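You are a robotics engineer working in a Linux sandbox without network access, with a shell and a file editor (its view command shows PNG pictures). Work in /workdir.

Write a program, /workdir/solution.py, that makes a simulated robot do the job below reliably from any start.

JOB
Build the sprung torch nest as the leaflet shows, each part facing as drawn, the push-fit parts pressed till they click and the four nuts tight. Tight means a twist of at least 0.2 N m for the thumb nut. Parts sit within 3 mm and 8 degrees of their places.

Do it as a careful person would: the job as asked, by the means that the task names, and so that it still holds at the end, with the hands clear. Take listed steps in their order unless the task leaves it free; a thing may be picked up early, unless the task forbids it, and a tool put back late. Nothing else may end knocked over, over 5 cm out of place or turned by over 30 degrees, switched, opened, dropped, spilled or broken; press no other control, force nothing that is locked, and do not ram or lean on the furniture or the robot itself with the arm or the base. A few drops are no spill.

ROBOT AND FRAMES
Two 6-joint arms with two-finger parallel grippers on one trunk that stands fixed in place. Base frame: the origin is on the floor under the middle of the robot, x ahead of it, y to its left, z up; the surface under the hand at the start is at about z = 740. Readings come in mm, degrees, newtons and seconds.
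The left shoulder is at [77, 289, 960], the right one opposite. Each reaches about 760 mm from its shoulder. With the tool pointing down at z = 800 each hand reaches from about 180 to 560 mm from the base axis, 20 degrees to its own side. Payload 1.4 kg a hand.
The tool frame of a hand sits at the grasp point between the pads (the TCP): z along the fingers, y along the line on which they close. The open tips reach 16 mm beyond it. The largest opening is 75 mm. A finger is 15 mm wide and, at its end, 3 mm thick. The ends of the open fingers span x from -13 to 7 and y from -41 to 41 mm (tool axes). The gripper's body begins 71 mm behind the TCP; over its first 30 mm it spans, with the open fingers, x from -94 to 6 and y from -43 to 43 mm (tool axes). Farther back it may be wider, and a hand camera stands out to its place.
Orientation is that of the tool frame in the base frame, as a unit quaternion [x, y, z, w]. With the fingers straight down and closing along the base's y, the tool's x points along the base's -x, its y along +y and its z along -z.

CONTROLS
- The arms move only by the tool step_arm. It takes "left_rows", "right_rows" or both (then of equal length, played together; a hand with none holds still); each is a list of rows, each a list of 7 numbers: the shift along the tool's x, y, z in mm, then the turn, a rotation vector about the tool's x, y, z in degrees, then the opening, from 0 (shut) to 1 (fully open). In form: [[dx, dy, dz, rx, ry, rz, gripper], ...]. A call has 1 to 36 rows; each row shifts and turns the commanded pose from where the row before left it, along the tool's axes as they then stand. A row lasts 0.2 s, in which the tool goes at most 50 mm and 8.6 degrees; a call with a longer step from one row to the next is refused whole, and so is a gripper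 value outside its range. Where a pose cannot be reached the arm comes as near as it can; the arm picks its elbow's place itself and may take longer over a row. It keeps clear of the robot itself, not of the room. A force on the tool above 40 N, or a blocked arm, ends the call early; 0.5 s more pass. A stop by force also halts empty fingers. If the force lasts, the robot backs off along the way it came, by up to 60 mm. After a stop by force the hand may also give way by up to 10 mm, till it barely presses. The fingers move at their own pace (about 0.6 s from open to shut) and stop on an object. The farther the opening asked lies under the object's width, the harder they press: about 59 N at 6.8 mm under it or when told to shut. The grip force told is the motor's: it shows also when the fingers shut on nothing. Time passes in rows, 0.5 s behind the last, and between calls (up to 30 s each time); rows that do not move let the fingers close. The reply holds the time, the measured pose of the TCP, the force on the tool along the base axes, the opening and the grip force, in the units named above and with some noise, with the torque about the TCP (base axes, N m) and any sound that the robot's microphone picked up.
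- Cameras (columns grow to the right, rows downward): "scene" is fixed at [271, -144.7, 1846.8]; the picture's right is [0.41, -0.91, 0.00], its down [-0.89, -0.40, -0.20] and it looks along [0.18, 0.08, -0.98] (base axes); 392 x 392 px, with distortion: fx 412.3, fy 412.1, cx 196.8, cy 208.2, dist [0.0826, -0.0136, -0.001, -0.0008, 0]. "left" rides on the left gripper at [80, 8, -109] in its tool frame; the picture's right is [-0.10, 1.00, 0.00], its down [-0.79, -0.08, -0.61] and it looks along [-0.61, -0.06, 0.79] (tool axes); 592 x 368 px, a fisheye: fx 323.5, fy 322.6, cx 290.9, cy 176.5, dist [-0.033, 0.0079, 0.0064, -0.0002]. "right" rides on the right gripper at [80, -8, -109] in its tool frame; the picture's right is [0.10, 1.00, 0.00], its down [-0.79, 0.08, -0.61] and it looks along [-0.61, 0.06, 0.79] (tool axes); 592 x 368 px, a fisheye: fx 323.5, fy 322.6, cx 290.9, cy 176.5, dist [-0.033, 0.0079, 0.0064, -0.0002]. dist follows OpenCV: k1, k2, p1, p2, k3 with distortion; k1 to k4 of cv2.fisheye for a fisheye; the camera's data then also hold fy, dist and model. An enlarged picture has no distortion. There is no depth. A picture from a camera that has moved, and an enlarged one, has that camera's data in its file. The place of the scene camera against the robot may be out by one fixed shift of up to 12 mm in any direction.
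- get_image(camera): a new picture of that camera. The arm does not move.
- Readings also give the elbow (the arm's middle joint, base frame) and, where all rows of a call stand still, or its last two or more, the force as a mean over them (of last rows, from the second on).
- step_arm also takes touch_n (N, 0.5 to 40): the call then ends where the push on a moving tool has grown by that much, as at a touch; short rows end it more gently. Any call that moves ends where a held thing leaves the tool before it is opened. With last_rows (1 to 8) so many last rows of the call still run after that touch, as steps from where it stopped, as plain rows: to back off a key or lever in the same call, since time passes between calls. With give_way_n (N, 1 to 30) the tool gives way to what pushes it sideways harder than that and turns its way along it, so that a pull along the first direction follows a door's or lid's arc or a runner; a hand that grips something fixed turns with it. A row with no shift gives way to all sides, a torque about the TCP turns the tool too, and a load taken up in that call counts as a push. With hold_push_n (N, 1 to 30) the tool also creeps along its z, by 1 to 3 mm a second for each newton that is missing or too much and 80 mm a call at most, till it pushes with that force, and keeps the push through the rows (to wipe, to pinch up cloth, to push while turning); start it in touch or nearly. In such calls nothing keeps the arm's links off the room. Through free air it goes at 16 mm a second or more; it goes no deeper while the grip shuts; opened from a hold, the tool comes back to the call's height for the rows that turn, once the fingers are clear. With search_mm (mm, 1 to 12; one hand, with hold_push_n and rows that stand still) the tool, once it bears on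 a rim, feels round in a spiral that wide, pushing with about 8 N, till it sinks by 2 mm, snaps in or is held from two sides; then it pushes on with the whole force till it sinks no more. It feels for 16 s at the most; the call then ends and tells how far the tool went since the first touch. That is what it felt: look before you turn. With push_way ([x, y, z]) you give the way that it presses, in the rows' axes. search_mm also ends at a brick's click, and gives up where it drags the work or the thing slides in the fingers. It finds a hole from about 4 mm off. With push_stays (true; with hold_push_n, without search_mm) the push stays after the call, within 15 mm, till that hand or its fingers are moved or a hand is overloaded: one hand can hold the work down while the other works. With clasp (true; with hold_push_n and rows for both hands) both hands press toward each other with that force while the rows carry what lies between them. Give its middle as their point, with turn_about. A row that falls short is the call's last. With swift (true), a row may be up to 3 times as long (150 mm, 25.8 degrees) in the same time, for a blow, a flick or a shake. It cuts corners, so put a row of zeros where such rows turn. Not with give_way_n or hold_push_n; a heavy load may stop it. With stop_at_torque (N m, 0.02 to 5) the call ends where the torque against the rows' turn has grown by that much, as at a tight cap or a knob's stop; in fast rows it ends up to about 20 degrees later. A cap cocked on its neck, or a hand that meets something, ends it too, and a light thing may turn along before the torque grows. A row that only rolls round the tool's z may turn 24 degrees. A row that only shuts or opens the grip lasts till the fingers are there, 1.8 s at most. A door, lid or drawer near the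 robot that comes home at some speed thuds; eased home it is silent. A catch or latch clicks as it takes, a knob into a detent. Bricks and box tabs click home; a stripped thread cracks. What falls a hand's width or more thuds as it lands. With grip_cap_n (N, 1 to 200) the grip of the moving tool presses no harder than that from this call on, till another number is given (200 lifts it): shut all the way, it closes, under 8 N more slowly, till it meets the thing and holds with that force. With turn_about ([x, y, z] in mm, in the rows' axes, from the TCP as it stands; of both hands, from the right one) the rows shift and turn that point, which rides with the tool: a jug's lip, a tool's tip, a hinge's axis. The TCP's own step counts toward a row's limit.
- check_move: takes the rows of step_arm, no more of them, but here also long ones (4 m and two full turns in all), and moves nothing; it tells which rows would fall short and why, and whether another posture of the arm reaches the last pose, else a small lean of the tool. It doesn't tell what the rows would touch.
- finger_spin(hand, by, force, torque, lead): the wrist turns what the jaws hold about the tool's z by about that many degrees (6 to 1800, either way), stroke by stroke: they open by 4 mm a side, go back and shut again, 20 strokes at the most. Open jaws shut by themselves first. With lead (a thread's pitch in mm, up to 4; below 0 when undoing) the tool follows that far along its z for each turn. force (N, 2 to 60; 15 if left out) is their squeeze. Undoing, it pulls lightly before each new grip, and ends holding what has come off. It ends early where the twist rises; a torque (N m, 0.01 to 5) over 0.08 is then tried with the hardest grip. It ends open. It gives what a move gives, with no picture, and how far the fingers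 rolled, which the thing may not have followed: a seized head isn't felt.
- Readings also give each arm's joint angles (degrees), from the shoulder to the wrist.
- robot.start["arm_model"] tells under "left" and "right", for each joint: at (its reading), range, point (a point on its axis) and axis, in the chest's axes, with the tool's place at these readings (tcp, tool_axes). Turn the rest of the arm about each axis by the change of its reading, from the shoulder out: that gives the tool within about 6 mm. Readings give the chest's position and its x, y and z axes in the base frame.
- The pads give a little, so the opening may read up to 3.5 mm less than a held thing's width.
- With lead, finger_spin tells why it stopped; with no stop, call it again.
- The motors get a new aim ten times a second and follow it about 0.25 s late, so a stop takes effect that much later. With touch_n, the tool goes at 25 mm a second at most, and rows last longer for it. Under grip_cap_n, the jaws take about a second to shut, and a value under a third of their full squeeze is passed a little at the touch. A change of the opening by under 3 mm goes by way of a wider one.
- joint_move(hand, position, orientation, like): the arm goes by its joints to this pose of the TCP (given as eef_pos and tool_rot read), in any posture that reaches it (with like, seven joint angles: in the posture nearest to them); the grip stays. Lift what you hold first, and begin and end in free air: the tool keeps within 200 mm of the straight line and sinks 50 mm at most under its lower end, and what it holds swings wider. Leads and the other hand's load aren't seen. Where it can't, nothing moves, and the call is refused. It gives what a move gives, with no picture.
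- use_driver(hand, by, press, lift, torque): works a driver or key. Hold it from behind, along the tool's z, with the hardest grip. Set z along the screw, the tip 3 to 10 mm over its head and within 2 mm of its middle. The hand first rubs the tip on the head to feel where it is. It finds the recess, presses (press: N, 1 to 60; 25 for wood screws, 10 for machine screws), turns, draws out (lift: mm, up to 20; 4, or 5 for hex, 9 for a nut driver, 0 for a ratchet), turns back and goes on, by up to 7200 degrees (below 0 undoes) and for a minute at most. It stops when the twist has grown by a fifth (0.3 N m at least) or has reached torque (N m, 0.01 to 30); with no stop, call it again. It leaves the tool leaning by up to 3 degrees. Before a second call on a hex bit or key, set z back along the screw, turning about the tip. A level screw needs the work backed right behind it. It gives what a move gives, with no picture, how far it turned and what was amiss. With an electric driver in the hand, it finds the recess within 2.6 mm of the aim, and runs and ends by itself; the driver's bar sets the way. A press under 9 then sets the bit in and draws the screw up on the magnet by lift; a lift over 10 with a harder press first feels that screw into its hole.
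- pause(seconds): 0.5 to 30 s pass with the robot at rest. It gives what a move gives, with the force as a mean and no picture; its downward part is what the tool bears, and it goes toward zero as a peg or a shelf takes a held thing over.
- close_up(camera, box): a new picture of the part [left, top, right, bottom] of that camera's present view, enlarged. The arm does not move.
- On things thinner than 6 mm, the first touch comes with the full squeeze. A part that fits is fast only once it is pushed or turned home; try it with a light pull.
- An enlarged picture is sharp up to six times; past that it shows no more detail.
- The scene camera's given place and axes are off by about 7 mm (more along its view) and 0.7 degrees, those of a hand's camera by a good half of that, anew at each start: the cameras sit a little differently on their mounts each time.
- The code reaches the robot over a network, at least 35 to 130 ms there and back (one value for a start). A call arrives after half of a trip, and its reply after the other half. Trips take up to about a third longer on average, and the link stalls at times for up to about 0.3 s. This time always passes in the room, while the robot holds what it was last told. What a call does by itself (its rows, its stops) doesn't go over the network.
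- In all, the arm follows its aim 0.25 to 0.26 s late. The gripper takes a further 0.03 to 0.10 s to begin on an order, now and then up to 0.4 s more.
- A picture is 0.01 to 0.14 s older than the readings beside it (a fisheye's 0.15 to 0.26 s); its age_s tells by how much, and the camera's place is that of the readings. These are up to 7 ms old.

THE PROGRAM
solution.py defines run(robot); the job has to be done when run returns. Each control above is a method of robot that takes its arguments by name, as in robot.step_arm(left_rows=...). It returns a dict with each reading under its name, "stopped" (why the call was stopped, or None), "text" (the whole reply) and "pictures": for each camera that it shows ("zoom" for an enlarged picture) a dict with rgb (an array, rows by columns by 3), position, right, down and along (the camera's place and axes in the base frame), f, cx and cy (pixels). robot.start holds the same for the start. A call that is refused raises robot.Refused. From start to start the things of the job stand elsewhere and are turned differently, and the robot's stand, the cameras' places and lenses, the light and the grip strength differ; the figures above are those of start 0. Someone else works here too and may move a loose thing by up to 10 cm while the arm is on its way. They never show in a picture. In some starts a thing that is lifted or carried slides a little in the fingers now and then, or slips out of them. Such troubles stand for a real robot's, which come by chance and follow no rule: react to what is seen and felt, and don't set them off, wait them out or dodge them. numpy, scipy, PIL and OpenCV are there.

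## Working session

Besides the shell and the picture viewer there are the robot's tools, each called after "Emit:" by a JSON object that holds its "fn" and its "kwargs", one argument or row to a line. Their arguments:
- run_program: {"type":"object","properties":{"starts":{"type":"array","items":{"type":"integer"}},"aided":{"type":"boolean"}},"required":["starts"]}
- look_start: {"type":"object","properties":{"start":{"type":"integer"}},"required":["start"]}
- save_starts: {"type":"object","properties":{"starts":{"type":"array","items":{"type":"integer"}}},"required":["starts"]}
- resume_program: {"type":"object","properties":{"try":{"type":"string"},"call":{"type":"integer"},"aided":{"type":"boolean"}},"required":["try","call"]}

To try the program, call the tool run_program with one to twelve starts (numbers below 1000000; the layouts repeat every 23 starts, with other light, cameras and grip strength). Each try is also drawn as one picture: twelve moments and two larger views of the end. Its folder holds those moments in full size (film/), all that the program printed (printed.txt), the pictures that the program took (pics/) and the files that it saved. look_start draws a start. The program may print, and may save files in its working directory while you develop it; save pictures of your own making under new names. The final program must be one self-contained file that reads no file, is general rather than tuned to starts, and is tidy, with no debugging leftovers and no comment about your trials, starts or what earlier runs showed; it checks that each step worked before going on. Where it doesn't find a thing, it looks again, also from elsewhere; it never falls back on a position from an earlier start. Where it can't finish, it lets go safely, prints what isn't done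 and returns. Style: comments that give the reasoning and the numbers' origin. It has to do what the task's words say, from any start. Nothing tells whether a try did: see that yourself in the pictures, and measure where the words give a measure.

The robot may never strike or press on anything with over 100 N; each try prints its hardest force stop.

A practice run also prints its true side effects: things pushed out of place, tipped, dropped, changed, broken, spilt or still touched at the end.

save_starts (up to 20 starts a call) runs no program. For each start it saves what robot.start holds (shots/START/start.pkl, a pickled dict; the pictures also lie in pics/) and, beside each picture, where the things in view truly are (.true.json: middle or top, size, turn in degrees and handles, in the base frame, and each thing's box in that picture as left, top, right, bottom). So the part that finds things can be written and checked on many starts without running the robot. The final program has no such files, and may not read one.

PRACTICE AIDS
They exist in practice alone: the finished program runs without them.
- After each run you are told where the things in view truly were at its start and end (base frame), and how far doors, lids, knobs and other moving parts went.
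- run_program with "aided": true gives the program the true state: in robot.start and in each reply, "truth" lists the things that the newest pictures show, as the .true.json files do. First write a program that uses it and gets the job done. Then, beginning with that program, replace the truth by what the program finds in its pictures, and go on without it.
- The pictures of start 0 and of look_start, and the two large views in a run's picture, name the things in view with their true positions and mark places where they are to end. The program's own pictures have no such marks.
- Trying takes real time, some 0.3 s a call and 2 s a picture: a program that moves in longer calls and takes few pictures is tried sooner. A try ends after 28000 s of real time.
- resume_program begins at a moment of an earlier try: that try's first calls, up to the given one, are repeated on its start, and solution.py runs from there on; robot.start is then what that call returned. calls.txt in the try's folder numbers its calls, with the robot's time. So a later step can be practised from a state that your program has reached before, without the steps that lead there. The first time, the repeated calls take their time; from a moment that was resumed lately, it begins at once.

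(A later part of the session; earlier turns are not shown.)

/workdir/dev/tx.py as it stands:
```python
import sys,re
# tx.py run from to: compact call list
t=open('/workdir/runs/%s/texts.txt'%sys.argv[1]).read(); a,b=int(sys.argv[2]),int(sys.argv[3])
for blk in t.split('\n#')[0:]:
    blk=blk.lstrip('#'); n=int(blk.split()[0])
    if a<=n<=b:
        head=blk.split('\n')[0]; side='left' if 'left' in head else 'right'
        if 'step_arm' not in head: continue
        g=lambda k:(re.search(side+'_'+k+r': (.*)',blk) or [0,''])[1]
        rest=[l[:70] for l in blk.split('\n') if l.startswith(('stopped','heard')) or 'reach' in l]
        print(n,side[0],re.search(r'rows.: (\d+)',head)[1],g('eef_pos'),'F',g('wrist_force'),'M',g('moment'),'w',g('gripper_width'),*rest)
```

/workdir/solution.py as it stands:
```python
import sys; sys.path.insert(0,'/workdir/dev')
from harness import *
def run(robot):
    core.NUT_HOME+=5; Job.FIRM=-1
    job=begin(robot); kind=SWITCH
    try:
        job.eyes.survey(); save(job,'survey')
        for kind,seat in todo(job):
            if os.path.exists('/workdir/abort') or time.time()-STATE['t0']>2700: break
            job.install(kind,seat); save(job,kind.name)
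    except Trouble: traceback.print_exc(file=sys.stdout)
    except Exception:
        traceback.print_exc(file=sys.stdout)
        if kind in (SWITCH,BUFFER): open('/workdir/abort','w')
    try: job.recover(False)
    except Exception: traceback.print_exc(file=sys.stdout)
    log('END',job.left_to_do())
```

Emit:
{"fn": "run_program", "kwargs": {
  "starts": [58,60,63,65,70,105,107,108,110,112,113,114],
  "aided": true
}}

```text
start 58: the program ran to its end; ended at 1137 s after 629 calls; force stops 0; side effects: none; picture: runs/056_start58/film.png
truly, at the start (base frame, mm): nest base middle [509.0, -42.0, 779.0], turned -97.0 degrees; die spring middle [563.0, 155.0, 755.0], turned -30.0 degrees; die spring middle [623.0, -82.0, 755.0], turned -176.0 degrees; die spring middle [503.0, 179.0, 755.0], turned -109.0 degrees; die spring middle [387.0, 1.0, 755.0], turned 50.0 degrees; nest plate middle [669.0, 128.0, 751.0], turned -89.0 degrees; guide bush middle [612.0, -24.0, 748.0], turned 141.0 degrees; guide bush middle [552.0, -304.0, 748.0], turned -98.0 degrees; guide bush middle [498.0, 111.0, 748.0], turned -123.0 degrees; guide bush middle [357.0, -282.0, 748.0], turned 24.0 degrees; limit switch middle [462.0, -217.0, 755.0], turned 179.0 degrees; stop buffer middle [393.0, 113.0, 753.0], turned 160.0 degrees; stop buffer middle [305.0, 196.0, 753.0], turned 113.0 degrees; thumb nut middle [497.0, -383.0, 747.0], turned 84.0 degrees; thumb nut middle [282.0, -77.0, 747.0], turned -56.0 degrees; thumb nut middle [659.0, -305.0, 747.0], turned -162.0 degrees
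truly, at the end (base frame, mm): nest base middle [509.0, -42.0, 779.0], turned -97.0 degrees; die spring middle [486.0, 48.0, 773.0], turned -46.0 degrees; die spring middle [554.0, 39.0, 773.0], turned -126.0 degrees; die spring middle [464.0, -123.0, 773.0], turned 33.0 degrees; nest plate middle [509.0, -41.0, 798.0], turned -97.0 degrees; guide bush middle [553.0, 40.0, 796.0], turned 104.0 degrees; guide bush middle [464.0, -122.0, 796.0], turned -76.0 degrees; guide bush middle [486.0, 48.0, 796.0], turned -131.0 degrees; guide bush middle [532.0, -131.0, 796.0], turned -73.0 degrees; thumb nut middle [532.0, -131.0, 817.0], turned 137.0 degrees; thumb nut middle [486.0, 48.0, 817.0], turned -82.0 degrees; thumb nut middle [464.0, -123.0, 817.0], turned 161.0 degrees; thumb nut middle [554.0, 39.0, 818.0], turned 17.0 degrees; sensor unit middle [504.0, -41.0, 805.0], turned -97.0 degrees; nest ring middle [502.0, -93.0, 805.0], turned -99.0 degrees; holder tube middle [515.0, 10.0, 852.0], turned -98.0 degrees

start 60: the program ran to its end; ended at 1410 s after 773 calls; force stops 0; side effects: none; picture: runs/056_start60/film.png
truly, at the start (base frame, mm): nest base middle [550.0, -55.0, 779.0], turned -90.0 degrees; die spring middle [460.0, 139.0, 755.0], turned 97.0 degrees; die spring middle [434.0, 4.0, 755.0], turned 48.0 degrees; die spring middle [454.0, 265.0, 755.0], turned -81.0 degrees; die spring middle [488.0, 203.0, 755.0], turned 136.0 degrees; nest plate middle [664.0, 177.0, 751.0], turned -96.0 degrees; guide bush middle [675.0, -149.0, 748.0], turned 58.0 degrees; guide bush middle [689.0, -238.0, 748.0], turned -42.0 degrees; guide bush middle [475.0, -331.0, 748.0], turned -103.0 degrees; guide bush middle [418.0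, -130.0, 748.0], turned -29.0 degrees; limit switch middle [703.0, -1.0, 755.0], turned -59.0 degrees; stop buffer middle [391.0, 213.0, 753.0], turned 155.0 degrees; stop buffer middle [547.0, 208.0, 753.0], turned -128.0 degrees; thumb nut middle [611.0, -294.0, 747.0], turned -112.0 degrees; thumb nut middle [487.0, -274.0, 747.0], turned 70.0 degrees; thumb nut middle [562.0, -286.0, 747.0], turned 163.0 degrees
truly, at the end (base frame, mm): nest base middle [550.0, -55.0, 779.0], turned -90.0 degrees; die spring middle [516.0, 31.0, 773.0], turned 87.0 degrees; die spring middle [515.0, -141.0, 773.0], turned 28.0 degrees; die spring middle [584.0, 31.0, 773.0], turned 167.0 degrees; nest plate middle [550.0, -54.0, 798.0], turned -90.0 degrees; guide bush middle [516.0, -141.0, 796.0], turned 65.0 degrees; guide bush middle [584.0, -141.0, 796.0], turned -12.0 degrees; guide bush middle [584.0, 31.0, 796.0], turned -4.0 degrees; guide bush middle [516.0, 31.0, 796.0], turned -10.0 degrees; thumb nut middle [584.0, 31.0, 818.0], turned 71.0 degrees; thumb nut middle [516.0, -141.0, 817.0], turned 31.0 degrees; thumb nut middle [584.0, -141.0, 818.0], turned -145.0 degrees; thumb nut middle [516.0, 31.0, 818.0], turned -140.0 degrees; sensor unit middle [545.0, -54.0, 805.0], turned -90.0 degrees; nest ring middle [550.0, -106.0, 805.0], turned 168.0 degrees; holder tube middle [550.0, -2.0, 852.0], turned -89.0 degrees

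start 63: the program ran to its end; ended at 974 s after 450 calls; force stops 1, the hardest at 40 N; side effects: none; picture: runs/056_start63/film.png
truly, at the start (base frame, mm): nest base middle [650.0, -75.0, 779.0], turned -94.0 degrees; die spring middle [313.0, 171.0, 755.0], turned 94.0 degrees; die spring middle [462.0, 204.0, 755.0], turned 140.0 degrees; die spring middle [477.0, 310.0, 755.0], turned 144.0 degrees; die spring middle [508.0, -79.0, 755.0], turned 137.0 degrees; nest plate middle [642.0, 217.0, 751.0], turned -93.0 degrees; guide bush middle [534.0, -147.0, 748.0], turned 96.0 degrees; guide bush middle [375.0, -326.0, 748.0], turned 70.0 degrees; guide bush middle [397.0, -241.0, 748.0], turned -83.0 degrees; guide bush middle [425.0, 44.0, 748.0], turned 124.0 degrees; limit switch middle [559.0, 10.0, 755.0], turned 178.0 degrees; stop buffer middle [325.0, 231.0, 753.0], turned -51.0 degrees; stop buffer middle [379.0, 83.0, 753.0], turned -110.0 degrees; thumb nut middle [508.0, -284.0, 747.0], turned -64.0 degrees; thumb nut middle [771.0, -311.0, 747.0], turned 60.0 degrees; thumb nut middle [463.0, -221.0, 747.0], turned -35.0 degrees
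truly, at the end (base frame, mm): nest base middle [629.0, -58.0, 779.0], turned -95.0 degrees; die spring middle [313.0, 171.0, 755.0], turned 94.0 degrees; die spring middle [462.0, 204.0, 755.0], turned 140.0 degrees; die spring middle [477.0, 310.0, 755.0], turned 144.0 degrees; die spring middle [508.0, -79.0, 755.0], turned 137.0 degrees; nest plate middle [642.0, 217.0, 751.0], turned -93.0 degrees; guide bush middle [534.0, -147.0, 748.0], turned 96.0 degrees; guide bush middle [375.0, -326.0, 748.0], turned 70.0 degrees; guide bush middle [397.0, -241.0, 748.0], turned -83.0 degrees; guide bush middle [425.0, 44.0, 748.0], turned 124.0 degrees; limit switch middle [570.0, -221.0, 747.0], turned -80.0 degrees; stop buffer middle [325.0, 231.0, 753.0], turned -51.0 degrees; stop buffer middle [379.0, 83.0, 753.0], turned -110.0 degrees; thumb nut middle [508.0, -284.0, 747.0], turned -64.0 degrees; thumb nut middle [691.0, -291.0, 747.0], turned 60.0 degrees; thumb nut middle [452.0, -224.0, 747.0], turned -40.0 degrees

start 65: the program ran to its end; ended at 1449 s after 803 calls; force stops 0; side effects: none; picture: runs/056_start65/film.png
truly, at the start (base frame, mm): nest base middle [601.0, -25.0, 779.0], turned 172.0 degrees; die spring middle [352.0, 267.0, 755.0], turned -172.0 degrees; die spring middle [547.0, 201.0, 755.0], turned 109.0 degrees; die spring middle [416.0, -248.0, 755.0], turned 72.0 degrees; die spring middle [481.0, 162.0, 755.0], turned -27.0 degrees; nest plate middle [650.0, 170.0, 751.0], turned -90.0 degrees; guide bush middle [696.0, -376.0, 748.0], turned 16.0 degrees; guide bush middle [329.0, -365.0, 748.0], turned -36.0 degrees; guide bush middle [429.0, 48.0, 748.0], turned 38.0 degrees; guide bush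 middle [475.0, -246.0, 748.0], turned 102.0 degrees; limit switch middle [498.0, 311.0, 755.0], turned 167.0 degrees; stop buffer middle [737.0, 200.0, 753.0], turned -75.0 degrees; stop buffer middle [358.0, 206.0, 753.0], turned -176.0 degrees; thumb nut middle [787.0, -351.0, 747.0], turned -174.0 degrees; thumb nut middle [416.0, -118.0, 747.0], turned 74.0 degrees; thumb nut middle [422.0, -38.0, 747.0], turned -179.0 degrees
truly, at the end (base frame, mm): nest base middle [572.0, -17.0, 779.0], turned 171.0 degrees; die spring middle [482.0, -36.0, 773.0], turned 80.0 degrees; die spring middle [663.0, 3.0, 773.0], turned 142.0 degrees; die spring middle [493.0, 30.0, 773.0], turned -36.0 degrees; nest plate middle [573.0, -17.0, 798.0], turned 171.0 degrees; guide bush middle [652.0, -64.0, 796.0], turned 66.0 degrees; guide bush middle [482.0, -37.0, 796.0], turned 83.0 degrees; guide bush middle [663.0, 3.0, 796.0], turned 39.0 degrees; guide bush middle [493.0, 30.0, 796.0], turned 131.0 degrees; stop buffer middle [624.0, -25.0, 771.0], turned 104.0 degrees; thumb nut middle [652.0, -64.0, 818.0], turned 47.0 degrees; thumb nut middle [493.0, 30.0, 817.0], turned 36.0 degrees; thumb nut middle [663.0, 3.0, 818.0], turned -13.0 degrees; thumb nut middle [482.0, -37.0, 817.0], turned 135.0 degrees; sensor unit middle [573.0, -13.0, 805.0], turned 171.0 degrees; nest ring middle [521.0, -9.0, 805.0], turned -25.0 degrees

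start 70: the program ran to its end; ended at 1162 s after 650 calls; force stops 0; side effects: none; picture: runs/056_start70/film.png
truly, at the start (base frame, mm): nest base middle [544.0, -113.0, 779.0], turned -91.0 degrees; die spring middle [379.0, 61.0, 755.0], turned -97.0 degrees; die spring middle [646.0, -22.0, 755.0], turned -93.0 degrees; die spring middle [551.0, 169.0, 755.0], turned -172.0 degrees; die spring middle [402.0, -20.0, 755.0], turned 103.0 degrees; nest plate middle [659.0, 138.0, 751.0], turned -91.0 degrees; guide bush middle [391.0, -169.0, 748.0], turned 155.0 degrees; guide bush middle [447.0, -108.0, 748.0], turned -63.0 degrees; guide bush middle [401.0, -347.0, 748.0], turned 88.0 degrees; guide bush middle [447.0, -319.0, 748.0], turned -106.0 degrees; limit switch middle [457.0, 220.0, 755.0], turned 74.0 degrees; stop buffer middle [448.0, 123.0, 753.0], turned 162.0 degrees; stop buffer middle [455.0, 31.0, 753.0], turned 102.0 degrees; thumb nut middle [652.0, -421.0, 747.0], turned 158.0 degrees; thumb nut middle [291.0, -274.0, 747.0], turned -134.0 degrees; thumb nut middle [459.0, -259.0, 747.0], turned 179.0 degrees
truly, at the end (base frame, mm): nest base middle [543.0, -113.0, 779.0], turned -91.0 degrees; die spring middle [510.0, -26.0, 773.0], turned -117.0 degrees; die spring middle [576.0, -199.0, 773.0], turned -104.0 degrees; die spring middle [579.0, -27.0, 773.0], turned 166.0 degrees; die spring middle [508.0, -198.0, 773.0], turned 73.0 degrees; nest plate middle [544.0, -112.0, 798.0], turned -91.0 degrees; guide bush middle [508.0, -198.0, 796.0], turned 141.0 degrees; guide bush middle [511.0, -26.0, 796.0], turned -66.0 degrees; guide bush middle [576.0, -199.0, 796.0], turned -98.0 degrees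; limit switch middle [543.0, -113.0, 773.0], turned -90.0 degrees; stop buffer middle [543.0, -165.0, 771.0], turned 142.0 degrees; stop buffer middle [544.0, -61.0, 771.0], turned 92.0 degrees; thumb nut middle [579.0, -27.0, 818.0], turned -103.0 degrees; thumb nut middle [576.0, -199.0, 817.0], turned -73.0 degrees; thumb nut middle [511.0, -26.0, 818.0], turned -166.0 degrees; thumb nut middle [508.0, -198.0, 817.0], turned 56.0 degrees

start 105: the program ran to its end; ended at 1354 s after 727 calls; force stops 1, the hardest at 40 N; side effects: none; picture: runs/056_start105/film.png
truly, at the start (base frame, mm): nest base middle [546.0, -63.0, 779.0], turned -91.0 degrees; die spring middle [328.0, 17.0, 755.0], turned 90.0 degrees; die spring middle [647.0, -101.0, 755.0], turned 142.0 degrees; die spring middle [416.0, 59.0, 755.0], turned 47.0 degrees; die spring middle [377.0, 2.0, 755.0], turned 108.0 degrees; nest plate middle [591.0, 154.0, 751.0], turned 1.0 degrees; guide bush middle [439.0, -20.0, 748.0], turned 87.0 degrees; guide bush middle [598.0, -200.0, 748.0], turned -174.0 degrees; guide bush middle [456.0, -209.0, 748.0], turned 21.0 degrees; guide bush middle [691.0, -195.0, 748.0], turned 160.0 degrees; limit switch middle [383.0, -184.0, 755.0], turned 85.0 degrees; stop buffer middle [443.0, 173.0, 753.0], turned 54.0 degrees; stop buffer middle [415.0, 238.0, 753.0], turned 107.0 degrees; thumb nut middle [581.0, -347.0, 747.0], turned 60.0 degrees; thumb nut middle [512.0, -296.0, 747.0], turned -25.0 degrees; thumb nut middle [426.0, -105.0, 747.0], turned 136.0 degrees
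truly, at the end (base frame, mm): nest base middle [546.0, -63.0, 779.0], turned -91.0 degrees; die spring middle [514.0, 24.0, 773.0], turned 45.0 degrees; die spring middle [510.0, -148.0, 773.0], turned 94.0 degrees; nest plate middle [547.0, -63.0, 798.0], turned -91.0 degrees; guide bush middle [514.0, 24.0, 796.0], turned 95.0 degrees; guide bush middle [579.0, -150.0, 796.0], turned 176.0 degrees; guide bush middle [511.0, -148.0, 796.0], turned 29.0 degrees; guide bush middle [582.0, 22.0, 796.0], turned -156.0 degrees; thumb nut middle [582.0, 22.0, 818.0], turned 161.0 degrees; thumb nut middle [578.0, -150.0, 818.0], turned -5.0 degrees; thumb nut middle [514.0, 24.0, 817.0], turned 97.0 degrees; thumb nut middle [510.0, -148.0, 817.0], turned -94.0 degrees; sensor unit middle [542.0, -63.0, 805.0], turned -91.0 degrees; nest ring middle [546.0, -115.0, 805.0], turned 70.0 degrees; holder tube middle [548.0, -11.0, 852.0], turned -92.0 degrees; sealing washer middle [490.0, 405.0, 744.0], turned -90.0 degrees

start 107: the program ran to its end; ended at 1880 s after 947 calls; force stops 0; side effects: none; picture: runs/056_start107/film.png
truly, at the start (base frame, mm): nest base middle [550.0, -105.0, 779.0], turned -90.0 degrees; die spring middle [482.0, 138.0, 755.0], turned 144.0 degrees; die spring middle [375.0, 78.0, 755.0], turned 91.0 degrees; die spring middle [640.0, -46.0, 755.0], turned 126.0 degrees; die spring middle [568.0, 45.0, 755.0], turned 147.0 degrees; nest plate middle [650.0, 120.0, 751.0], turned -90.0 degrees; guide bush middle [418.0, -393.0, 748.0], turned 168.0 degrees; guide bush middle [676.0, -437.0, 748.0], turned 69.0 degrees; guide bush middle [519.0, -374.0, 748.0], turned 91.0 degrees; guide bush middle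 [368.0, -90.0, 748.0], turned -155.0 degrees; limit switch middle [529.0, -302.0, 755.0], turned 164.0 degrees; stop buffer middle [339.0, -33.0, 753.0], turned 80.0 degrees; stop buffer middle [523.0, 262.0, 753.0], turned -163.0 degrees; thumb nut middle [458.0, -28.0, 747.0], turned -22.0 degrees; thumb nut middle [472.0, -433.0, 747.0], turned 24.0 degrees; thumb nut middle [351.0, -276.0, 747.0], turned 34.0 degrees
truly, at the end (base frame, mm): nest base middle [550.0, -105.0, 779.0], turned -90.0 degrees; die spring middle [517.0, -18.0, 773.0], turned 122.0 degrees; die spring middle [584.0, -191.0, 773.0], turned 53.0 degrees; die spring middle [584.0, -19.0, 773.0], turned 139.0 degrees; die spring middle [516.0, -191.0, 773.0], turned 96.0 degrees; nest plate middle [421.0, -18.0, 760.0], turned -67.0 degrees; guide bush middle [418.0, -393.0, 748.0], turned 168.0 degrees; guide bush middle [368.0, -90.0, 748.0], turned -155.0 degrees; limit switch middle [550.0, -105.0, 773.0], turned -89.0 degrees; stop buffer middle [550.0, -53.0, 771.0], turned 70.0 degrees; stop buffer middle [550.0, -157.0, 771.0], turned 60.0 degrees; thumb nut middle [479.0, -21.0, 747.0], turned -10.0 degrees; thumb nut middle [472.0, -433.0, 747.0], turned 24.0 degrees; thumb nut middle [351.0, -276.0, 747.0], turned 34.0 degrees; thumb nut middle [414.0, -195.0, 747.0], turned 90.0 degrees; sensor unit middle [448.0, 60.0, 749.0], turned 7.0 degrees

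start 108: the program ran to its end; ended at 1138 s after 647 calls; force stops 0; side effects: none; picture: runs/056_start108/film.png
truly, at the start (base frame, mm): nest base middle [593.0, -102.0, 779.0], turned 10.0 degrees; die spring middle [424.0, 126.0, 755.0], turned 89.0 degrees; die spring middle [445.0, -43.0, 755.0], turned -130.0 degrees; die spring middle [420.0, -114.0, 755.0], turned -11.0 degrees; die spring middle [340.0, 52.0, 755.0], turned 166.0 degrees; nest plate middle [596.0, 99.0, 751.0], turned -80.0 degrees; guide bush middle [466.0, 24.0, 748.0], turned -116.0 degrees; guide bush middle [482.0, -385.0, 748.0], turned -85.0 degrees; guide bush middle [409.0, -220.0, 748.0], turned 101.0 degrees; guide bush middle [345.0, -92.0, 748.0], turned 68.0 degrees; limit switch middle [516.0, -274.0, 755.0], turned -20.0 degrees; stop buffer middle [425.0, 84.0, 753.0], turned 58.0 degrees; stop buffer middle [444.0, 175.0, 753.0], turned -91.0 degrees; thumb nut middle [543.0, -344.0, 747.0], turned -99.0 degrees; thumb nut middle [649.0, -386.0, 747.0], turned -7.0 degrees; thumb nut middle [485.0, -211.0, 747.0], turned -179.0 degrees
truly, at the end (base frame, mm): nest base middle [562.0, -111.0, 779.0], turned 10.0 degrees; die spring middle [472.0, -93.0, 773.0], turned 59.0 degrees; die spring middle [483.0, -159.0, 773.0], turned -23.0 degrees; die spring middle [642.0, -63.0, 773.0], turned 146.0 degrees; nest plate middle [562.0, -111.0, 798.0], turned 10.0 degrees; guide bush middle [653.0, -129.0, 796.0], turned -137.0 degrees; guide bush middle [472.0, -93.0, 796.0], turned 25.0 degrees; guide bush middle [484.0, -159.0, 796.0], turned 111.0 degrees; guide bush middle [641.0, -62.0, 796.0], turned 18.0 degrees; limit switch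 middle [563.0, -111.0, 773.0], turned 10.0 degrees; stop buffer middle [511.0, -120.0, 771.0], turned 47.0 degrees; thumb nut middle [653.0, -130.0, 818.0], turned 85.0 degrees; thumb nut middle [472.0, -93.0, 817.0], turned -34.0 degrees; thumb nut middle [484.0, -160.0, 817.0], turned -158.0 degrees; thumb nut middle [641.0, -63.0, 818.0], turned -171.0 degrees; sensor unit middle [563.0, -115.0, 805.0], turned 10.0 degrees

start 110: the program ran to its end; ended at 1318 s after 742 calls; force stops 0; side effects: none; picture: runs/056_start110/film.png
truly, at the start (base frame, mm): nest base middle [503.0, -163.0, 779.0], turned -93.0 degrees; die spring middle [365.0, -12.0, 755.0], turned 125.0 degrees; die spring middle [646.0, -178.0, 755.0], turned 110.0 degrees; die spring middle [408.0, 141.0, 755.0], turned -10.0 degrees; die spring middle [542.0, 62.0, 755.0], turned -24.0 degrees; nest plate middle [659.0, 97.0, 751.0], turned -91.0 degrees; guide bush middle [583.0, -405.0, 748.0], turned -111.0 degrees; guide bush middle [742.0, -496.0, 748.0], turned -48.0 degrees; guide bush middle [481.0, -348.0, 748.0], turned -64.0 degrees; guide bush middle [386.0, -444.0, 748.0], turned 135.0 degrees; limit switch middle [328.0, -140.0, 755.0], turned 119.0 degrees; stop buffer middle [495.0, 119.0, 753.0], turned 87.0 degrees; stop buffer middle [563.0, 221.0, 753.0], turned -110.0 degrees; thumb nut middle [477.0, -421.0, 747.0], turned -118.0 degrees; thumb nut middle [393.0, -188.0, 747.0], turned -20.0 degrees; thumb nut middle [390.0, -82.0, 747.0], turned 29.0 degrees
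truly, at the end (base frame, mm): nest base middle [503.0, -163.0, 779.0], turned -93.0 degrees; die spring middle [473.0, -76.0, 773.0], turned 112.0 degrees; die spring middle [465.0, -247.0, 773.0], turned 108.0 degrees; die spring middle [542.0, -79.0, 773.0], turned -33.0 degrees; nest plate middle [504.0, -163.0, 798.0], turned -93.0 degrees; guide bush middle [466.0, -247.0, 796.0], turned -114.0 degrees; guide bush middle [542.0, -78.0, 796.0], turned -11.0 degrees; guide bush middle [474.0, -75.0, 796.0], turned -27.0 degrees; guide bush middle [534.0, -250.0, 796.0], turned -119.0 degrees; stop buffer middle [506.0, -111.0, 771.0], turned 64.0 degrees; stop buffer middle [501.0, -215.0, 771.0], turned 119.0 degrees; thumb nut middle [541.0, -78.0, 817.0], turned -137.0 degrees; thumb nut middle [465.0, -247.0, 817.0], turned -89.0 degrees; thumb nut middle [473.0, -75.0, 817.0], turned -33.0 degrees; thumb nut middle [533.0, -250.0, 817.0], turned 2.0 degrees; sensor unit middle [499.0, -162.0, 805.0], turned -93.0 degrees

start 112: the program ran to its end; ended at 2747 s after 1331 calls; force stops 0; side effects: none; picture: runs/056_start112/film.png
truly, at the start (base frame, mm): nest base middle [550.0, -55.0, 779.0], turned -90.0 degrees; die spring middle [636.0, -153.0, 755.0], turned -157.0 degrees; die spring middle [510.0, 304.0, 755.0], turned -39.0 degrees; die spring middle [469.0, 155.0, 755.0], turned -37.0 degrees; die spring middle [459.0, 296.0, 755.0], turned 124.0 degrees; nest plate middle [651.0, 215.0, 751.0], turned -89.0 degrees; guide bush middle [452.0, -315.0, 748.0], turned 68.0 degrees; guide bush middle [612.0, -204.0, 748.0], turned -107.0 degrees; guide bush middle [499.0, -351.0, 748.0], turned 173.0 degrees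; guide bush middle [452.0, -383.0, 748.0], turned -138.0 degrees; limit switch middle [445.0, -66.0, 755.0], turned -96.0 degrees; stop buffer middle [492.0, 218.0, 753.0], turned -83.0 degrees; stop buffer middle [463.0, 108.0, 753.0], turned 155.0 degrees; thumb nut middle [580.0, -349.0, 747.0], turned 135.0 degrees; thumb nut middle [549.0, -237.0, 747.0], turned 29.0 degrees; thumb nut middle [696.0, -129.0, 747.0], turned -123.0 degrees
truly, at the end (base frame, mm): nest base middle [550.0, -55.0, 779.0], turned -90.0 degrees; die spring middle [584.0, 32.0, 773.0], turned 171.0 degrees; die spring middle [516.0, 32.0, 773.0], turned -47.0 degrees; die spring middle [516.0, -141.0, 773.0], turned -25.0 degrees; nest plate middle [550.0, -55.0, 798.0], turned -90.0 degrees; guide bush middle [516.0, -141.0, 796.0], turned 107.0 degrees; guide bush middle [517.0, 31.0, 796.0], turned -112.0 degrees; guide bush middle [584.0, -141.0, 796.0], turned -177.0 degrees; guide bush middle [584.0, 31.0, 796.0], turned -28.0 degrees; limit switch middle [550.0, -55.0, 773.0], turned -89.0 degrees; stop buffer middle [550.0, -107.0, 771.0], turned -113.0 degrees; stop buffer middle [550.0, -3.0, 771.0], turned 135.0 degrees; thumb nut middle [580.0, -349.0, 747.0], turned 135.0 degrees; thumb nut middle [415.0, 36.0, 747.0], turned 149.0 degrees; thumb nut middle [696.0, -129.0, 747.0], turned -123.0 degrees; thumb nut middle [517.0, 31.0, 811.0], turned 171.0 degrees

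start 113: the program ran to its end; ended at 1364 s after 753 calls; force stops 0; side effects: none; picture: runs/056_start113/film.png
truly, at the start (base frame, mm): nest base middle [611.0, -65.0, 779.0], turned -53.0 degrees; die spring middle [377.0, 78.0, 755.0], turned -162.0 degrees; die spring middle [493.0, 252.0, 755.0], turned -5.0 degrees; die spring middle [477.0, 21.0, 755.0], turned 158.0 degrees; die spring middle [430.0, -3.0, 755.0], turned 121.0 degrees; nest plate middle [662.0, 193.0, 751.0], turned -84.0 degrees; guide bush middle [551.0, -386.0, 748.0], turned -99.0 degrees; guide bush middle [467.0, -172.0, 748.0], turned 33.0 degrees; guide bush middle [641.0, -409.0, 748.0], turned -34.0 degrees; guide bush middle [572.0, -335.0, 748.0], turned 72.0 degrees; limit switch middle [520.0, 148.0, 755.0], turned 154.0 degrees; stop buffer middle [332.0, 62.0, 753.0], turned -107.0 degrees; stop buffer middle [361.0, 215.0, 753.0], turned -79.0 degrees; thumb nut middle [444.0, -221.0, 747.0], turned 85.0 degrees; thumb nut middle [372.0, -254.0, 747.0], turned 52.0 degrees; thumb nut middle [635.0, -326.0, 747.0], turned 154.0 degrees
truly, at the end (base frame, mm): nest base middle [611.0, -65.0, 779.0], turned -53.0 degrees; die spring middle [586.0, 24.0, 773.0], turned -156.0 degrees; die spring middle [690.0, -113.0, 773.0], turned -158.0 degrees; die spring middle [532.0, -17.0, 773.0], turned 156.0 degrees; die spring middle [636.0, -154.0, 773.0], turned 97.0 degrees; nest plate middle [610.0, -65.0, 798.0], turned -53.0 degrees; guide bush middle [690.0, -113.0, 796.0], turned 9.0 degrees; guide bush middle [531.0, -17.0, 796.0], turned 50.0 degrees; guide bush middle [586.0, 24.0, 796.0], turned 73.0 degrees; guide bush middle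 [636.0, -154.0, 796.0], turned 130.0 degrees; stop buffer middle [579.0, -24.0, 771.0], turned -159.0 degrees; thumb nut middle [532.0, -17.0, 817.0], turned 74.0 degrees; thumb nut middle [586.0, 24.0, 818.0], turned -125.0 degrees; thumb nut middle [690.0, -113.0, 818.0], turned -46.0 degrees; thumb nut middle [636.0, -154.0, 818.0], turned 80.0 degrees; sensor unit middle [607.0, -68.0, 805.0], turned -53.0 degrees

start 114: the program ran to its end; ended at 1351 s after 736 calls; force stops 0; side effects: none; picture: runs/056_start114/film.png
truly, at the start (base frame, mm): nest base middle [550.0, -55.0, 779.0], turned -90.0 degrees; die spring middle [562.0, 165.0, 755.0], turned -41.0 degrees; die spring middle [549.0, 218.0, 755.0], turned -92.0 degrees; die spring middle [677.0, -75.0, 755.0], turned -36.0 degrees; die spring middle [364.0, 113.0, 755.0], turned -69.0 degrees; nest plate middle [668.0, 211.0, 751.0], turned -90.0 degrees; guide bush middle [456.0, 22.0, 748.0], turned -79.0 degrees; guide bush middle [633.0, 64.0, 748.0], turned -170.0 degrees; guide bush middle [385.0, -90.0, 748.0], turned 32.0 degrees; guide bush middle [458.0, -203.0, 748.0], turned -64.0 degrees; limit switch middle [503.0, 142.0, 755.0], turned -27.0 degrees; stop buffer middle [401.0, 71.0, 753.0], turned 151.0 degrees; stop buffer middle [366.0, 246.0, 753.0], turned -99.0 degrees; thumb nut middle [365.0, -369.0, 747.0], turned 2.0 degrees; thumb nut middle [697.0, -371.0, 747.0], turned 94.0 degrees; thumb nut middle [520.0, -224.0, 747.0], turned -109.0 degrees
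truly, at the end (base frame, mm): nest base middle [550.0, -55.0, 779.0], turned -90.0 degrees; die spring middle [515.0, 31.0, 773.0], turned -53.0 degrees; die spring middle [584.0, 31.0, 773.0], turned -56.0 degrees; die spring middle [516.0, -141.0, 773.0], turned -150.0 degrees; nest plate middle [549.0, -55.0, 798.0], turned -90.0 degrees; guide bush middle [516.0, 31.0, 796.0], turned -71.0 degrees; guide bush middle [584.0, 31.0, 796.0], turned -162.0 degrees; guide bush middle [584.0, -141.0, 796.0], turned 22.0 degrees; guide bush middle [516.0, -141.0, 796.0], turned -35.0 degrees; stop buffer middle [550.0, -3.0, 771.0], turned 134.0 degrees; thumb nut middle [584.0, 31.0, 818.0], turned 152.0 degrees; thumb nut middle [584.0, -141.0, 817.0], turned 128.0 degrees; thumb nut middle [516.0, 31.0, 817.0], turned -157.0 degrees; thumb nut middle [516.0, -141.0, 817.0], turned -7.0 degrees; sensor unit middle [545.0, -55.0, 805.0], turned -89.0 degrees; nest ring middle [550.0, -107.0, 805.0], turned -10.0 degrees
```

```bash
cd /workdir/runs; for d in 056_*; do echo "== $d $(stat -c %y $d/solution.py | cut -c12-19) $(stat -c %y $d/ck_*survey.pkl | cut -c12-19) $(stat -c %y $d/out.txt | cut -c12-19) $(stat -c %y $d/film.png | cut -c12-19)"; grep -n "Trouble\|END\|Error" $d/out.txt | cut -c1-190; done
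```

```text
== 056_start105 14:51:43 14:52:39 15:22:17 00:00:00
134:Trouble with the blue spring: the blue spring is not where it should be
320:Trouble with the guide bush: stopped in row 3 (right hand): the force on the tool passed its limit at 40 N (the readings are from after the stop); the commanded pose is now the measured 
536:[727 1354s r1832 c136] END []
== 056_start107 14:52:40 14:53:45 15:24:10 00:00:00
41:Trouble with the limit switch: the nest is not where it was
89:Trouble with the stop buffer: the stop buffer is not where it should be
244:Trouble with the plate: stopped in row 19 (right hand): the held thing left the tool; the commanded pose is now the measured one
256:Trouble with the plate: the plate is not where it should be
268:Trouble with the plate: the plate is not where it should be
280:Trouble with the plate: the plate is not where it should be
292:Trouble with the plate: the plate is not where it should be
304:Trouble with the plate: the plate is not where it should be
316:Trouble with the plate: the plate is not where it should be
328:Trouble with the plate: the plate is not where it should be
340:Trouble with the plate: the plate is not where it should be
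352:Trouble with the plate: the plate is not where it should be
367:    raise Trouble(f"many tries did not fit the {kind.name}")
368:core.Trouble: many tries did not fit the plate
369:[947 1880s r1888 c169] END ['plate', 'guide bush', 'guide bush', 'guide bush', 'guide bush', 'thumb nut', 'thumb nut', 'thumb nut', 'thumb nut', 'sensor', 'ring', 'tube']
== 056_start108 14:52:10 14:53:13 15:18:00 00:00:00
494:[647 1138s r1549 c116] END []
== 056_start110 14:52:36 14:54:26 15:21:13 00:00:00
165:Trouble with the plate: the plate is not where it should be
539:[742 1318s r1715 c131] END []
== 056_start112 14:51:38 14:52:21 16:37:02 00:00:00
284:Trouble with the thumb nut: stopped in row 12 (left hand): the held thing left the tool; the commanded pose is now the measured one
326:Trouble with the thumb nut: the thumb nut is not where it should be
444:Trouble with the thumb nut: the thumb nut does not go on
555:Trouble with the thumb nut: the thumb nut does not go on
667:Trouble with the thumb nut: the thumb nut does not go on
778:Trouble with the thumb nut: the thumb nut does not go on
887:Trouble with the thumb nut: the thumb nut does not go on
995:Trouble with the thumb nut: the thumb nut does not go on
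1106:Trouble with the thumb nut: the thumb nut does not go on
1219:Trouble with the thumb nut: the thumb nut does not go on
1227:    raise Trouble(f"many tries did not fit the {kind.name}")
1228:core.Trouble: many tries did not fit the thumb nut
1229:[1331 2747s r6323 c311] END ['thumb nut', 'thumb nut', 'thumb nut', 'thumb nut', 'sensor', 'ring', 'tube']
== 056_start113 14:51:43 14:52:32 15:22:46 00:00:00
120:Trouble with the red spring: the red spring is not where it should be
486:Trouble with the thumb nut: the fingers closed on 0 mm, not on the thumb nut
558:[753 1364s r1862 c137] END []
== 056_start114 14:52:07 14:53:07 15:21:46 00:00:00
171:Trouble with the plate: stopped in row 10 (left hand): the held thing left the tool; the commanded pose is now the measured one
184:Trouble with the plate: stopped in row 9 (left hand): the held thing left the tool; the commanded pose is now the measured one
520:[736 1351s r1777 c141] END []
== 056_start58 14:52:33 14:53:39 15:17:34 00:00:00
488:[629 1137s r1499 c114] END []
== 056_start60 14:52:09 14:53:15 15:23:22 00:00:00
167:Trouble with the blue spring: the blue spring is not where it should be
560:[773 1410s r1871 c133] END []
== 056_start63 14:52:41 14:53:45 15:08:29 00:00:00
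90:Trouble with the limit switch: the nest is not where it was
91:Trouble while clearing up: stopped in row 25 (right hand): the force on the tool passed its limit at 40 N (the readings are from after the stop); the commanded pose is now the measured on
108:Trouble with the limit switch: the limit switch is not where it should be
123:Trouble with the limit switch: the limit switch is not where it should be
138:Trouble with the limit switch: the limit switch is not where it should be
153:Trouble with the limit switch: the limit switch is not where it should be
168:Trouble with the limit switch: the limit switch is not where it should be
183:Trouble with the limit switch: the limit switch is not where it should be
198:Trouble with the limit switch: the limit switch is not where it should be
213:Trouble with the limit switch: the limit switch is not where it should be
228:Trouble with the limit switch: the limit switch is not where it should be
245:    raise Trouble(f"many tries did not fit the {kind.name}")
246:core.Trouble: many tries did not fit the limit switch
247:[450 974s r946 c173] END ['limit switch', 'stop buffer', 'stop buffer', 'red spring', 'red spring', 'blue spring', 'blue spring', 'plate', 'guide bush', 'guide bush', 'guide bush', 'guid
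== 056_start65 14:51:43 14:53:22 15:24:22 00:00:00
392:Trouble with the thumb nut: the thumb nut is stiff before it meets its bush
493:Trouble with the thumb nut: the thumb nut is stiff before it meets its bush
580:[803 1449s r1957 c147] END []
== 056_start70 14:52:03 14:52:58 15:17:36 00:00:00
492:[650 1162s r1531 c113] END []
```

```bash
cd /workdir/runs; sed -n 268,345p 056_start112/out.txt | cut -c1-190; cd ../dev; python3 tx.py 056_start112 355 385 | cut -c1-170
```

```text
[341 623s r742 c69] in hand guide bush 0.74 [ 0.   0.   0.  -0.1 -0.1 -0. ]
[341 623s r743 c69] sight 0.78 [-0.7 -0.4 -1.  -0.2  0.2  0.1]
[341 623s r743 c69]   surprise 2 [ 0.  -0.1 -0.  -0.1  0.1  0.1]
[341 623s r743 c69]   seen [-0.   0.6 10.   0.7  0.9 -0.5] clear -20.3 []
[342 625s r747 c69]   down [-1.2 -0.4  1.1 -0.   0.3 -0.2] [3.4, 2.6, 3.3] []
[343 627s r753 c69]   pressed 7 [-0.9 -0.3 -0.2 -0.1 -0.1  0.1] [2.1, 3.5, 6.0] []
[344 628s r759 c69]   pressed 12 [-0.4  0.4 -2.2  0.1 -0.3  0.1] [-5.7, -3.7, 8.9] []
[344 628s r759 c69]   SEATED guide bush [-0.4  0.4 -2.2  0.1 -0.3  0.1] []
[350 633s r768 c70] sight 0.83 [-0.2  1.4  0.6  0.   0.3  0.2]
[350 633s r768 c70]   surprise 4 [ 0.  -0.1 -0.  -0.1  0.1  0.1]
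[350 633s r768 c70] examine guide bush 0.74 [-0.1 -0.3  0.   1.8  1.5 -0. ]
[350 633s r769 c71] leg thumb nut left last (354,-49) h-50 t25 q[-51  41  87  22  -2   2] (498,29) h-30 t25 q[-33  45  61  43  -2   1]
[353 643s r774 c71] locate thumb nut [0.93] [2.03 0.31 1.52] z 1.5 yaw 0 lean 0.3
[357 648s r778 c71] in hand thumb nut 0.97 [-0.1  0.1 -0.6 -0.   0.3  0. ]
[357 648s r778 c71]   at grasp [ 0.8  0.4 -0.7  0.3  0.2 -0.1] [ 0.36 -1.07  0.24]
[358 650s r778 c71]   width 24.5 (np.float64(26.0), np.float64(26.0))
Trouble with the thumb nut: stopped in row 12 (left hand): the held thing left the tool; the commanded pose is now the measured one
[389 707s r818 c72] nest 0.58 [ 2.4 -3.2 -0.3 -0.8 -0.4  0. ]
[389 707s r825 c75] tube [(0.83, 0.78, array([ 460., -244.])), (0.26, 0.66, array([ 816., -432.])), (0.4, 0.56, array([724.,  -8.])), (0.36, 0.56, array([728.,  68.])), (0.18, 0.53, array([ 
[389 707s r826 c75] ring [(0.85, 0.89, array([ 372., -232.]))]
[389 707s r826 c76] sensor [(0.59, 0.73, array([ 332., -356.]))]
[389 707s r827 c76] thumb nut [(0.48, 0.52, array([ 532., -236.])), (0.4, 0.44, array([ 560., -352.])), (0.52, 0.44, array([408.,  20.])), (0.41, 0.43, array([ 676., -132.])), (0.29, 0.2, ar
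[389 707s r827 c76] stock [('plate', array([0., 0.])), ('limit switch', array([0., 0.])), ('stop buffer', array([-52.,   0.])), ('stop buffer', array([52.,  0.])), ('red spring', array([-86.
[389 707s r828 c77]   way thumb nut [ 676. -132.] 3.3 2.9 thumb nut 2.9
[389 707s r829 c78] leg thumb nut left last (405,22) h-40 t25 q[-40  39  92  20  -1   4] (495,26) h-20 t25 q[-34  45  61  44  -7  -9]
[392 720s r836 c79] locate thumb nut [0.57 0.57 0.48 0.43 0.38] [ 2.46 -5.62 -4.37] z -4.4 yaw 0 lean 0.5
[396 726s r840 c79] in hand thumb nut 0.59 [-0.9  0.4 -0.5  0.1  0.3 -0. ]
[396 726s r840 c79]   at grasp [-0.7  0.2 -1.5 -0.3 -0.   0.2] [0.3  0.   1.69]
[397 727s r841 c79]   width 24.0 (np.float64(26.0), np.float64(26.0))
[401 732s r847 c79] in hand thumb nut 0.48 [0.2 0.1 0.  0.2 0.2 0. ]
[401 732s r849 c81] sight 0.56 [-2.9  2.4 -0.4 -0.4  0.1 -0.3]
[401 732s r849 c81]   surprise 3 [-0. -0.  0. -0.  0. -0.]
[401 732s r849 c81]   seen [-4.3 -0.9 17.5 -0.1  0.1  0.2] clear 11.5 []
[401 732s r849 c81]   peck
[406 744s r867 c81] in hand thumb nut 0.5 [ 0.  -0.   0.  -0.  -0.1  0. ]
[406 744s r869 c83] sight 0.53 [ 1.  -2.  -1.5 -0.3  0.1 -0.1]
[406 744s r869 c83]   surprise 7 [ 0. -0. -0. -0. -0.  0.]
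[406 744s r869 c83]   seen [ -0.4   0.6 -11.4   1.2  -0.2   0.8] clear -17.4 []
[407 748s r875 c83]   down [  1.    1.7 -12.3   0.3   0.5   0.2] [2.7, -1.5, -1.4] []
[407 748s r875 c83]   SEATED thumb nut [  1.    1.7 -12.3   0.3   0.5   0.2] []
[410 752s r879 c83] strokes right 40 190.0 70.0
[415 763s r888 c84] sight 0.59 [-3.1  1.4  0.9 -0.2  0.6  0.2]
[415 763s r888 c84]   surprise 11 [-0.1  0.  -0.  -0.   0.   0. ]
[415 763s r889 c85] examine thumb nut 0.21 [-2.  -0.8 -4.   0.1  0.8  0. ]
[416 767s r891 c85]   trim [-3.5 -0.9 -4.   0.1 -0.3 -0.2]
[418 769s r892 c85]   width 0.0 (np.float64(26.0),)
[422 771s r898 c86] sight 0.54 [-1.2 -0.1 -0.5 -0.1  0.3  0. ]
[422 771s r898 c86]   surprise 2 [-0.1  0.  -0.1 -0.   0.   0. ]
[422 771s r899 c87] examine thumb nut 0.22 [ 0.9  0.1 -4.   0.2 -0.8 -0. ]
[426 779s r908 c89] sight 0.57 [ 0.  -0.7  0.8 -0.2  0.4 -0. ]
[426 779s r908 c89]   surprise 6 [ 0.  -0.1  0.  -0.1  0.1  0. ]
[426 779s r909 c89] examine thumb nut 0.31 [ 0.3 -0.9 -3.6  0.3  0.1 -0. ]
[431 790s r918 c91] sight 0.6 [ 0.5 -0.2  1.8 -0.1  0.1 -0. ]
[431 790s r918 c91]   surprise 4 [-0.  -0.2  0.1 -0.1  0.   0. ]
[431 790s r918 c91] examine thumb nut 0.34 [ 0.2  0.3 -4.3 -0.4  0.2  0. ]
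[436 800s r928 c93] sight 0.6 [-0.5 -0.5 -0.1 -0.2  0.2  0.3]
[436 800s r928 c93]   surprise 2 [-0.1  0.  -0.1 -0.   0.   0. ]
[436 800s r929 c94] examine thumb nut 0.35 [ 1.6 -1.8 -6.8  0.3  1.2  0. ]
Trouble with the thumb nut: the thumb nut is not where it should be
[468 862s r973 c95] nest 0.6 [ 2.5 -2.7 -0.7 -0.6 -0.4  0.1]
[468 862s r975 c97] tube [(0.73, 0.83, array([ 456., -244.])), (0.26, 0.65, array([ 816., -432.])), (0.4, 0.57, array([724.,  60.])), (0.35, 0.55, array([724.,  -8.])), (0.26, 0.48, array([ 
[468 862s r975 c97] ring [(0.85, 0.84, array([ 372., -236.]))]
[468 862s r976 c97] sensor [(0.57, 0.78, array([ 328., -360.]))]
[468 862s r976 c98] thumb nut [(0.51, 0.54, array([ 528., -240.])), (0.41, 0.45, array([ 560., -352.])), (0.41, 0.39, array([ 672., -136.]))]
[468 862s r976 c98] stock [('plate', array([0., 0.])), ('limit switch', array([0., 0.])), ('stop buffer', array([-52.,   0.])), ('stop buffer', array([52.,  0.])), ('red spring', array([-86.
[494 909s r1021 c99] thumb nut [(0.34, 0.19, array([ 328., -328.]))]
[494 909s r1021 c99] stock [('plate', array([0., 0.])), ('limit switch', array([0., 0.])), ('stop buffer', array([-52.,   0.])), ('stop buffer', array([52.,  0.])), ('red spring', array([-86
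[494 909s r1021 c100]   way thumb nut [ 672. -136.] 3.3 2.9 thumb nut 2.9
[494 909s r1022 c100] leg thumb nut right last (527,-236) h-80 t25 q[12 59 51 69 25 93] (495,19) h60 t25 q[ 35  57  38  59 -11 -22]
[497 920s r1030 c100] locate thumb nut [0.89] [ 4.16 -4.6  -2.1 ] z -2.1 yaw 0 lean 0.2
[501 925s r1035 c101] in hand thumb nut 0.92 [ 0.1 -0.2  0.3 -0.2 -0.   0. ]
[501 925s r1035 c101]   at grasp [ 0.8  0.3 -1.  -0.   0.1 -0.1] [ 0.28 -1.12  0.55]
[502 926s r1036 c101]   width 24.4 (np.float64(26.0), np.float64(26.0))
[506 935s r1051 c101] in hand thumb nut 0.98 [ 0.5 -0.3  0.1 -0.1 -0.3 -0. ]
[506 935s r1052 c102] sight 0.53 [-2.7  2.   1.4 -0.4  0.2 -0.3]
[506 935s r1052 c102]   surprise 7 [-0.  -0.1  0.  -0.1  0.   0.1]
[506 935s r1052 c102]   seen [1.3 5.4 7.2 0.5 0.1 0.4] clear 1.2 []
[506 935s r1052 c102]   peck
355 l 8 [366.1, -63.4, 775.7] F [-0.8, 1.3, -0.2] M [-0.01, -0.01, -0.04] w 37.9
358 l 1 [365.9, -63.8, 775.7] F [-1.4, 0.7, -0.1] M [-0.03, -0.06, -0.02] w 24.5
359 l 16 [466.9, -9.3, 853.7] F [5.2, -3.2, -0.5] M [0.02, 0.04, 0.03] w 0.0 stopped in row 12 (left hand): the held thing left the tool; the comma
360 l 1 [465.0, -10.2, 854.0] F [4.5, -4.2, -1.3] M [-0.02, -0.05, 0.07] w 0.0
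361 l 16 [311.5, 269.7, 994.1] F [0.4, -0.3, 0.8] M [0.01, 0.0, 0.03] w 0.0
362 r 15 [418.2, -41.4, 807.0] F [0.7, 2.3, -0.1] M [0.02, -0.01, -0.02] w 74.6
364 r 15 [317.8, -262.8, 993.2] F [-1.4, -0.5, 0.6] M [-0.03, 0.04, -0.02] w 74.6
365 l 17 [409.0, 28.4, 835.7] F [-1.5, 0.3, -0.5] M [-0.01, -0.01, 0.07] w 74.9
367 l 12 [422.3, 98.3, 854.2] F [2.9, -2.8, 0.4] M [-0.04, 0.05, 0.01] w 74.9
369 l 16 [314.6, 238.9, 951.0] F [-1.8, 0.3, -0.8] M [-0.02, -0.02, 0.0] w 74.9
371 l 13 [496.4, 239.5, 970.2] F [3.6, -0.6, 0.9] M [0.01, -0.04, 0.0] w 74.9
373 l 12 [442.6, 167.6, 935.1] F [-0.7, 0.7, -0.9] M [0.02, 0.02, 0.01] w 74.9
375 l 14 [498.6, 52.2, 979.0] F [-6.3, 3.7, -3.7] M [-0.05, -0.01, -0.01] w 74.9
377 l 11 [338.6, 41.8, 953.8] F [-0.1, -1.0, 0.2] M [-0.04, 0.01, 0.0] w 74.9
379 l 12 [314.8, 272.1, 990.3] F [1.2, -0.7, 0.4] M [-0.01, 0.01, 0.0] w 74.9
380 r 7 [315.3, -230.8, 949.7] F [2.2, 1.3, 1.9] M [-0.01, 0.02, -0.04] w 74.6
382 r 13 [493.2, -234.1, 966.9] F [-2.5, -0.6, -0.8] M [0.0, 0.01, -0.04] w 74.6
384 r 12 [446.0, -162.6, 933.7] F [0.9, 0.4, 2.3] M [-0.05, 0.08, -0.09] w 74.6
```

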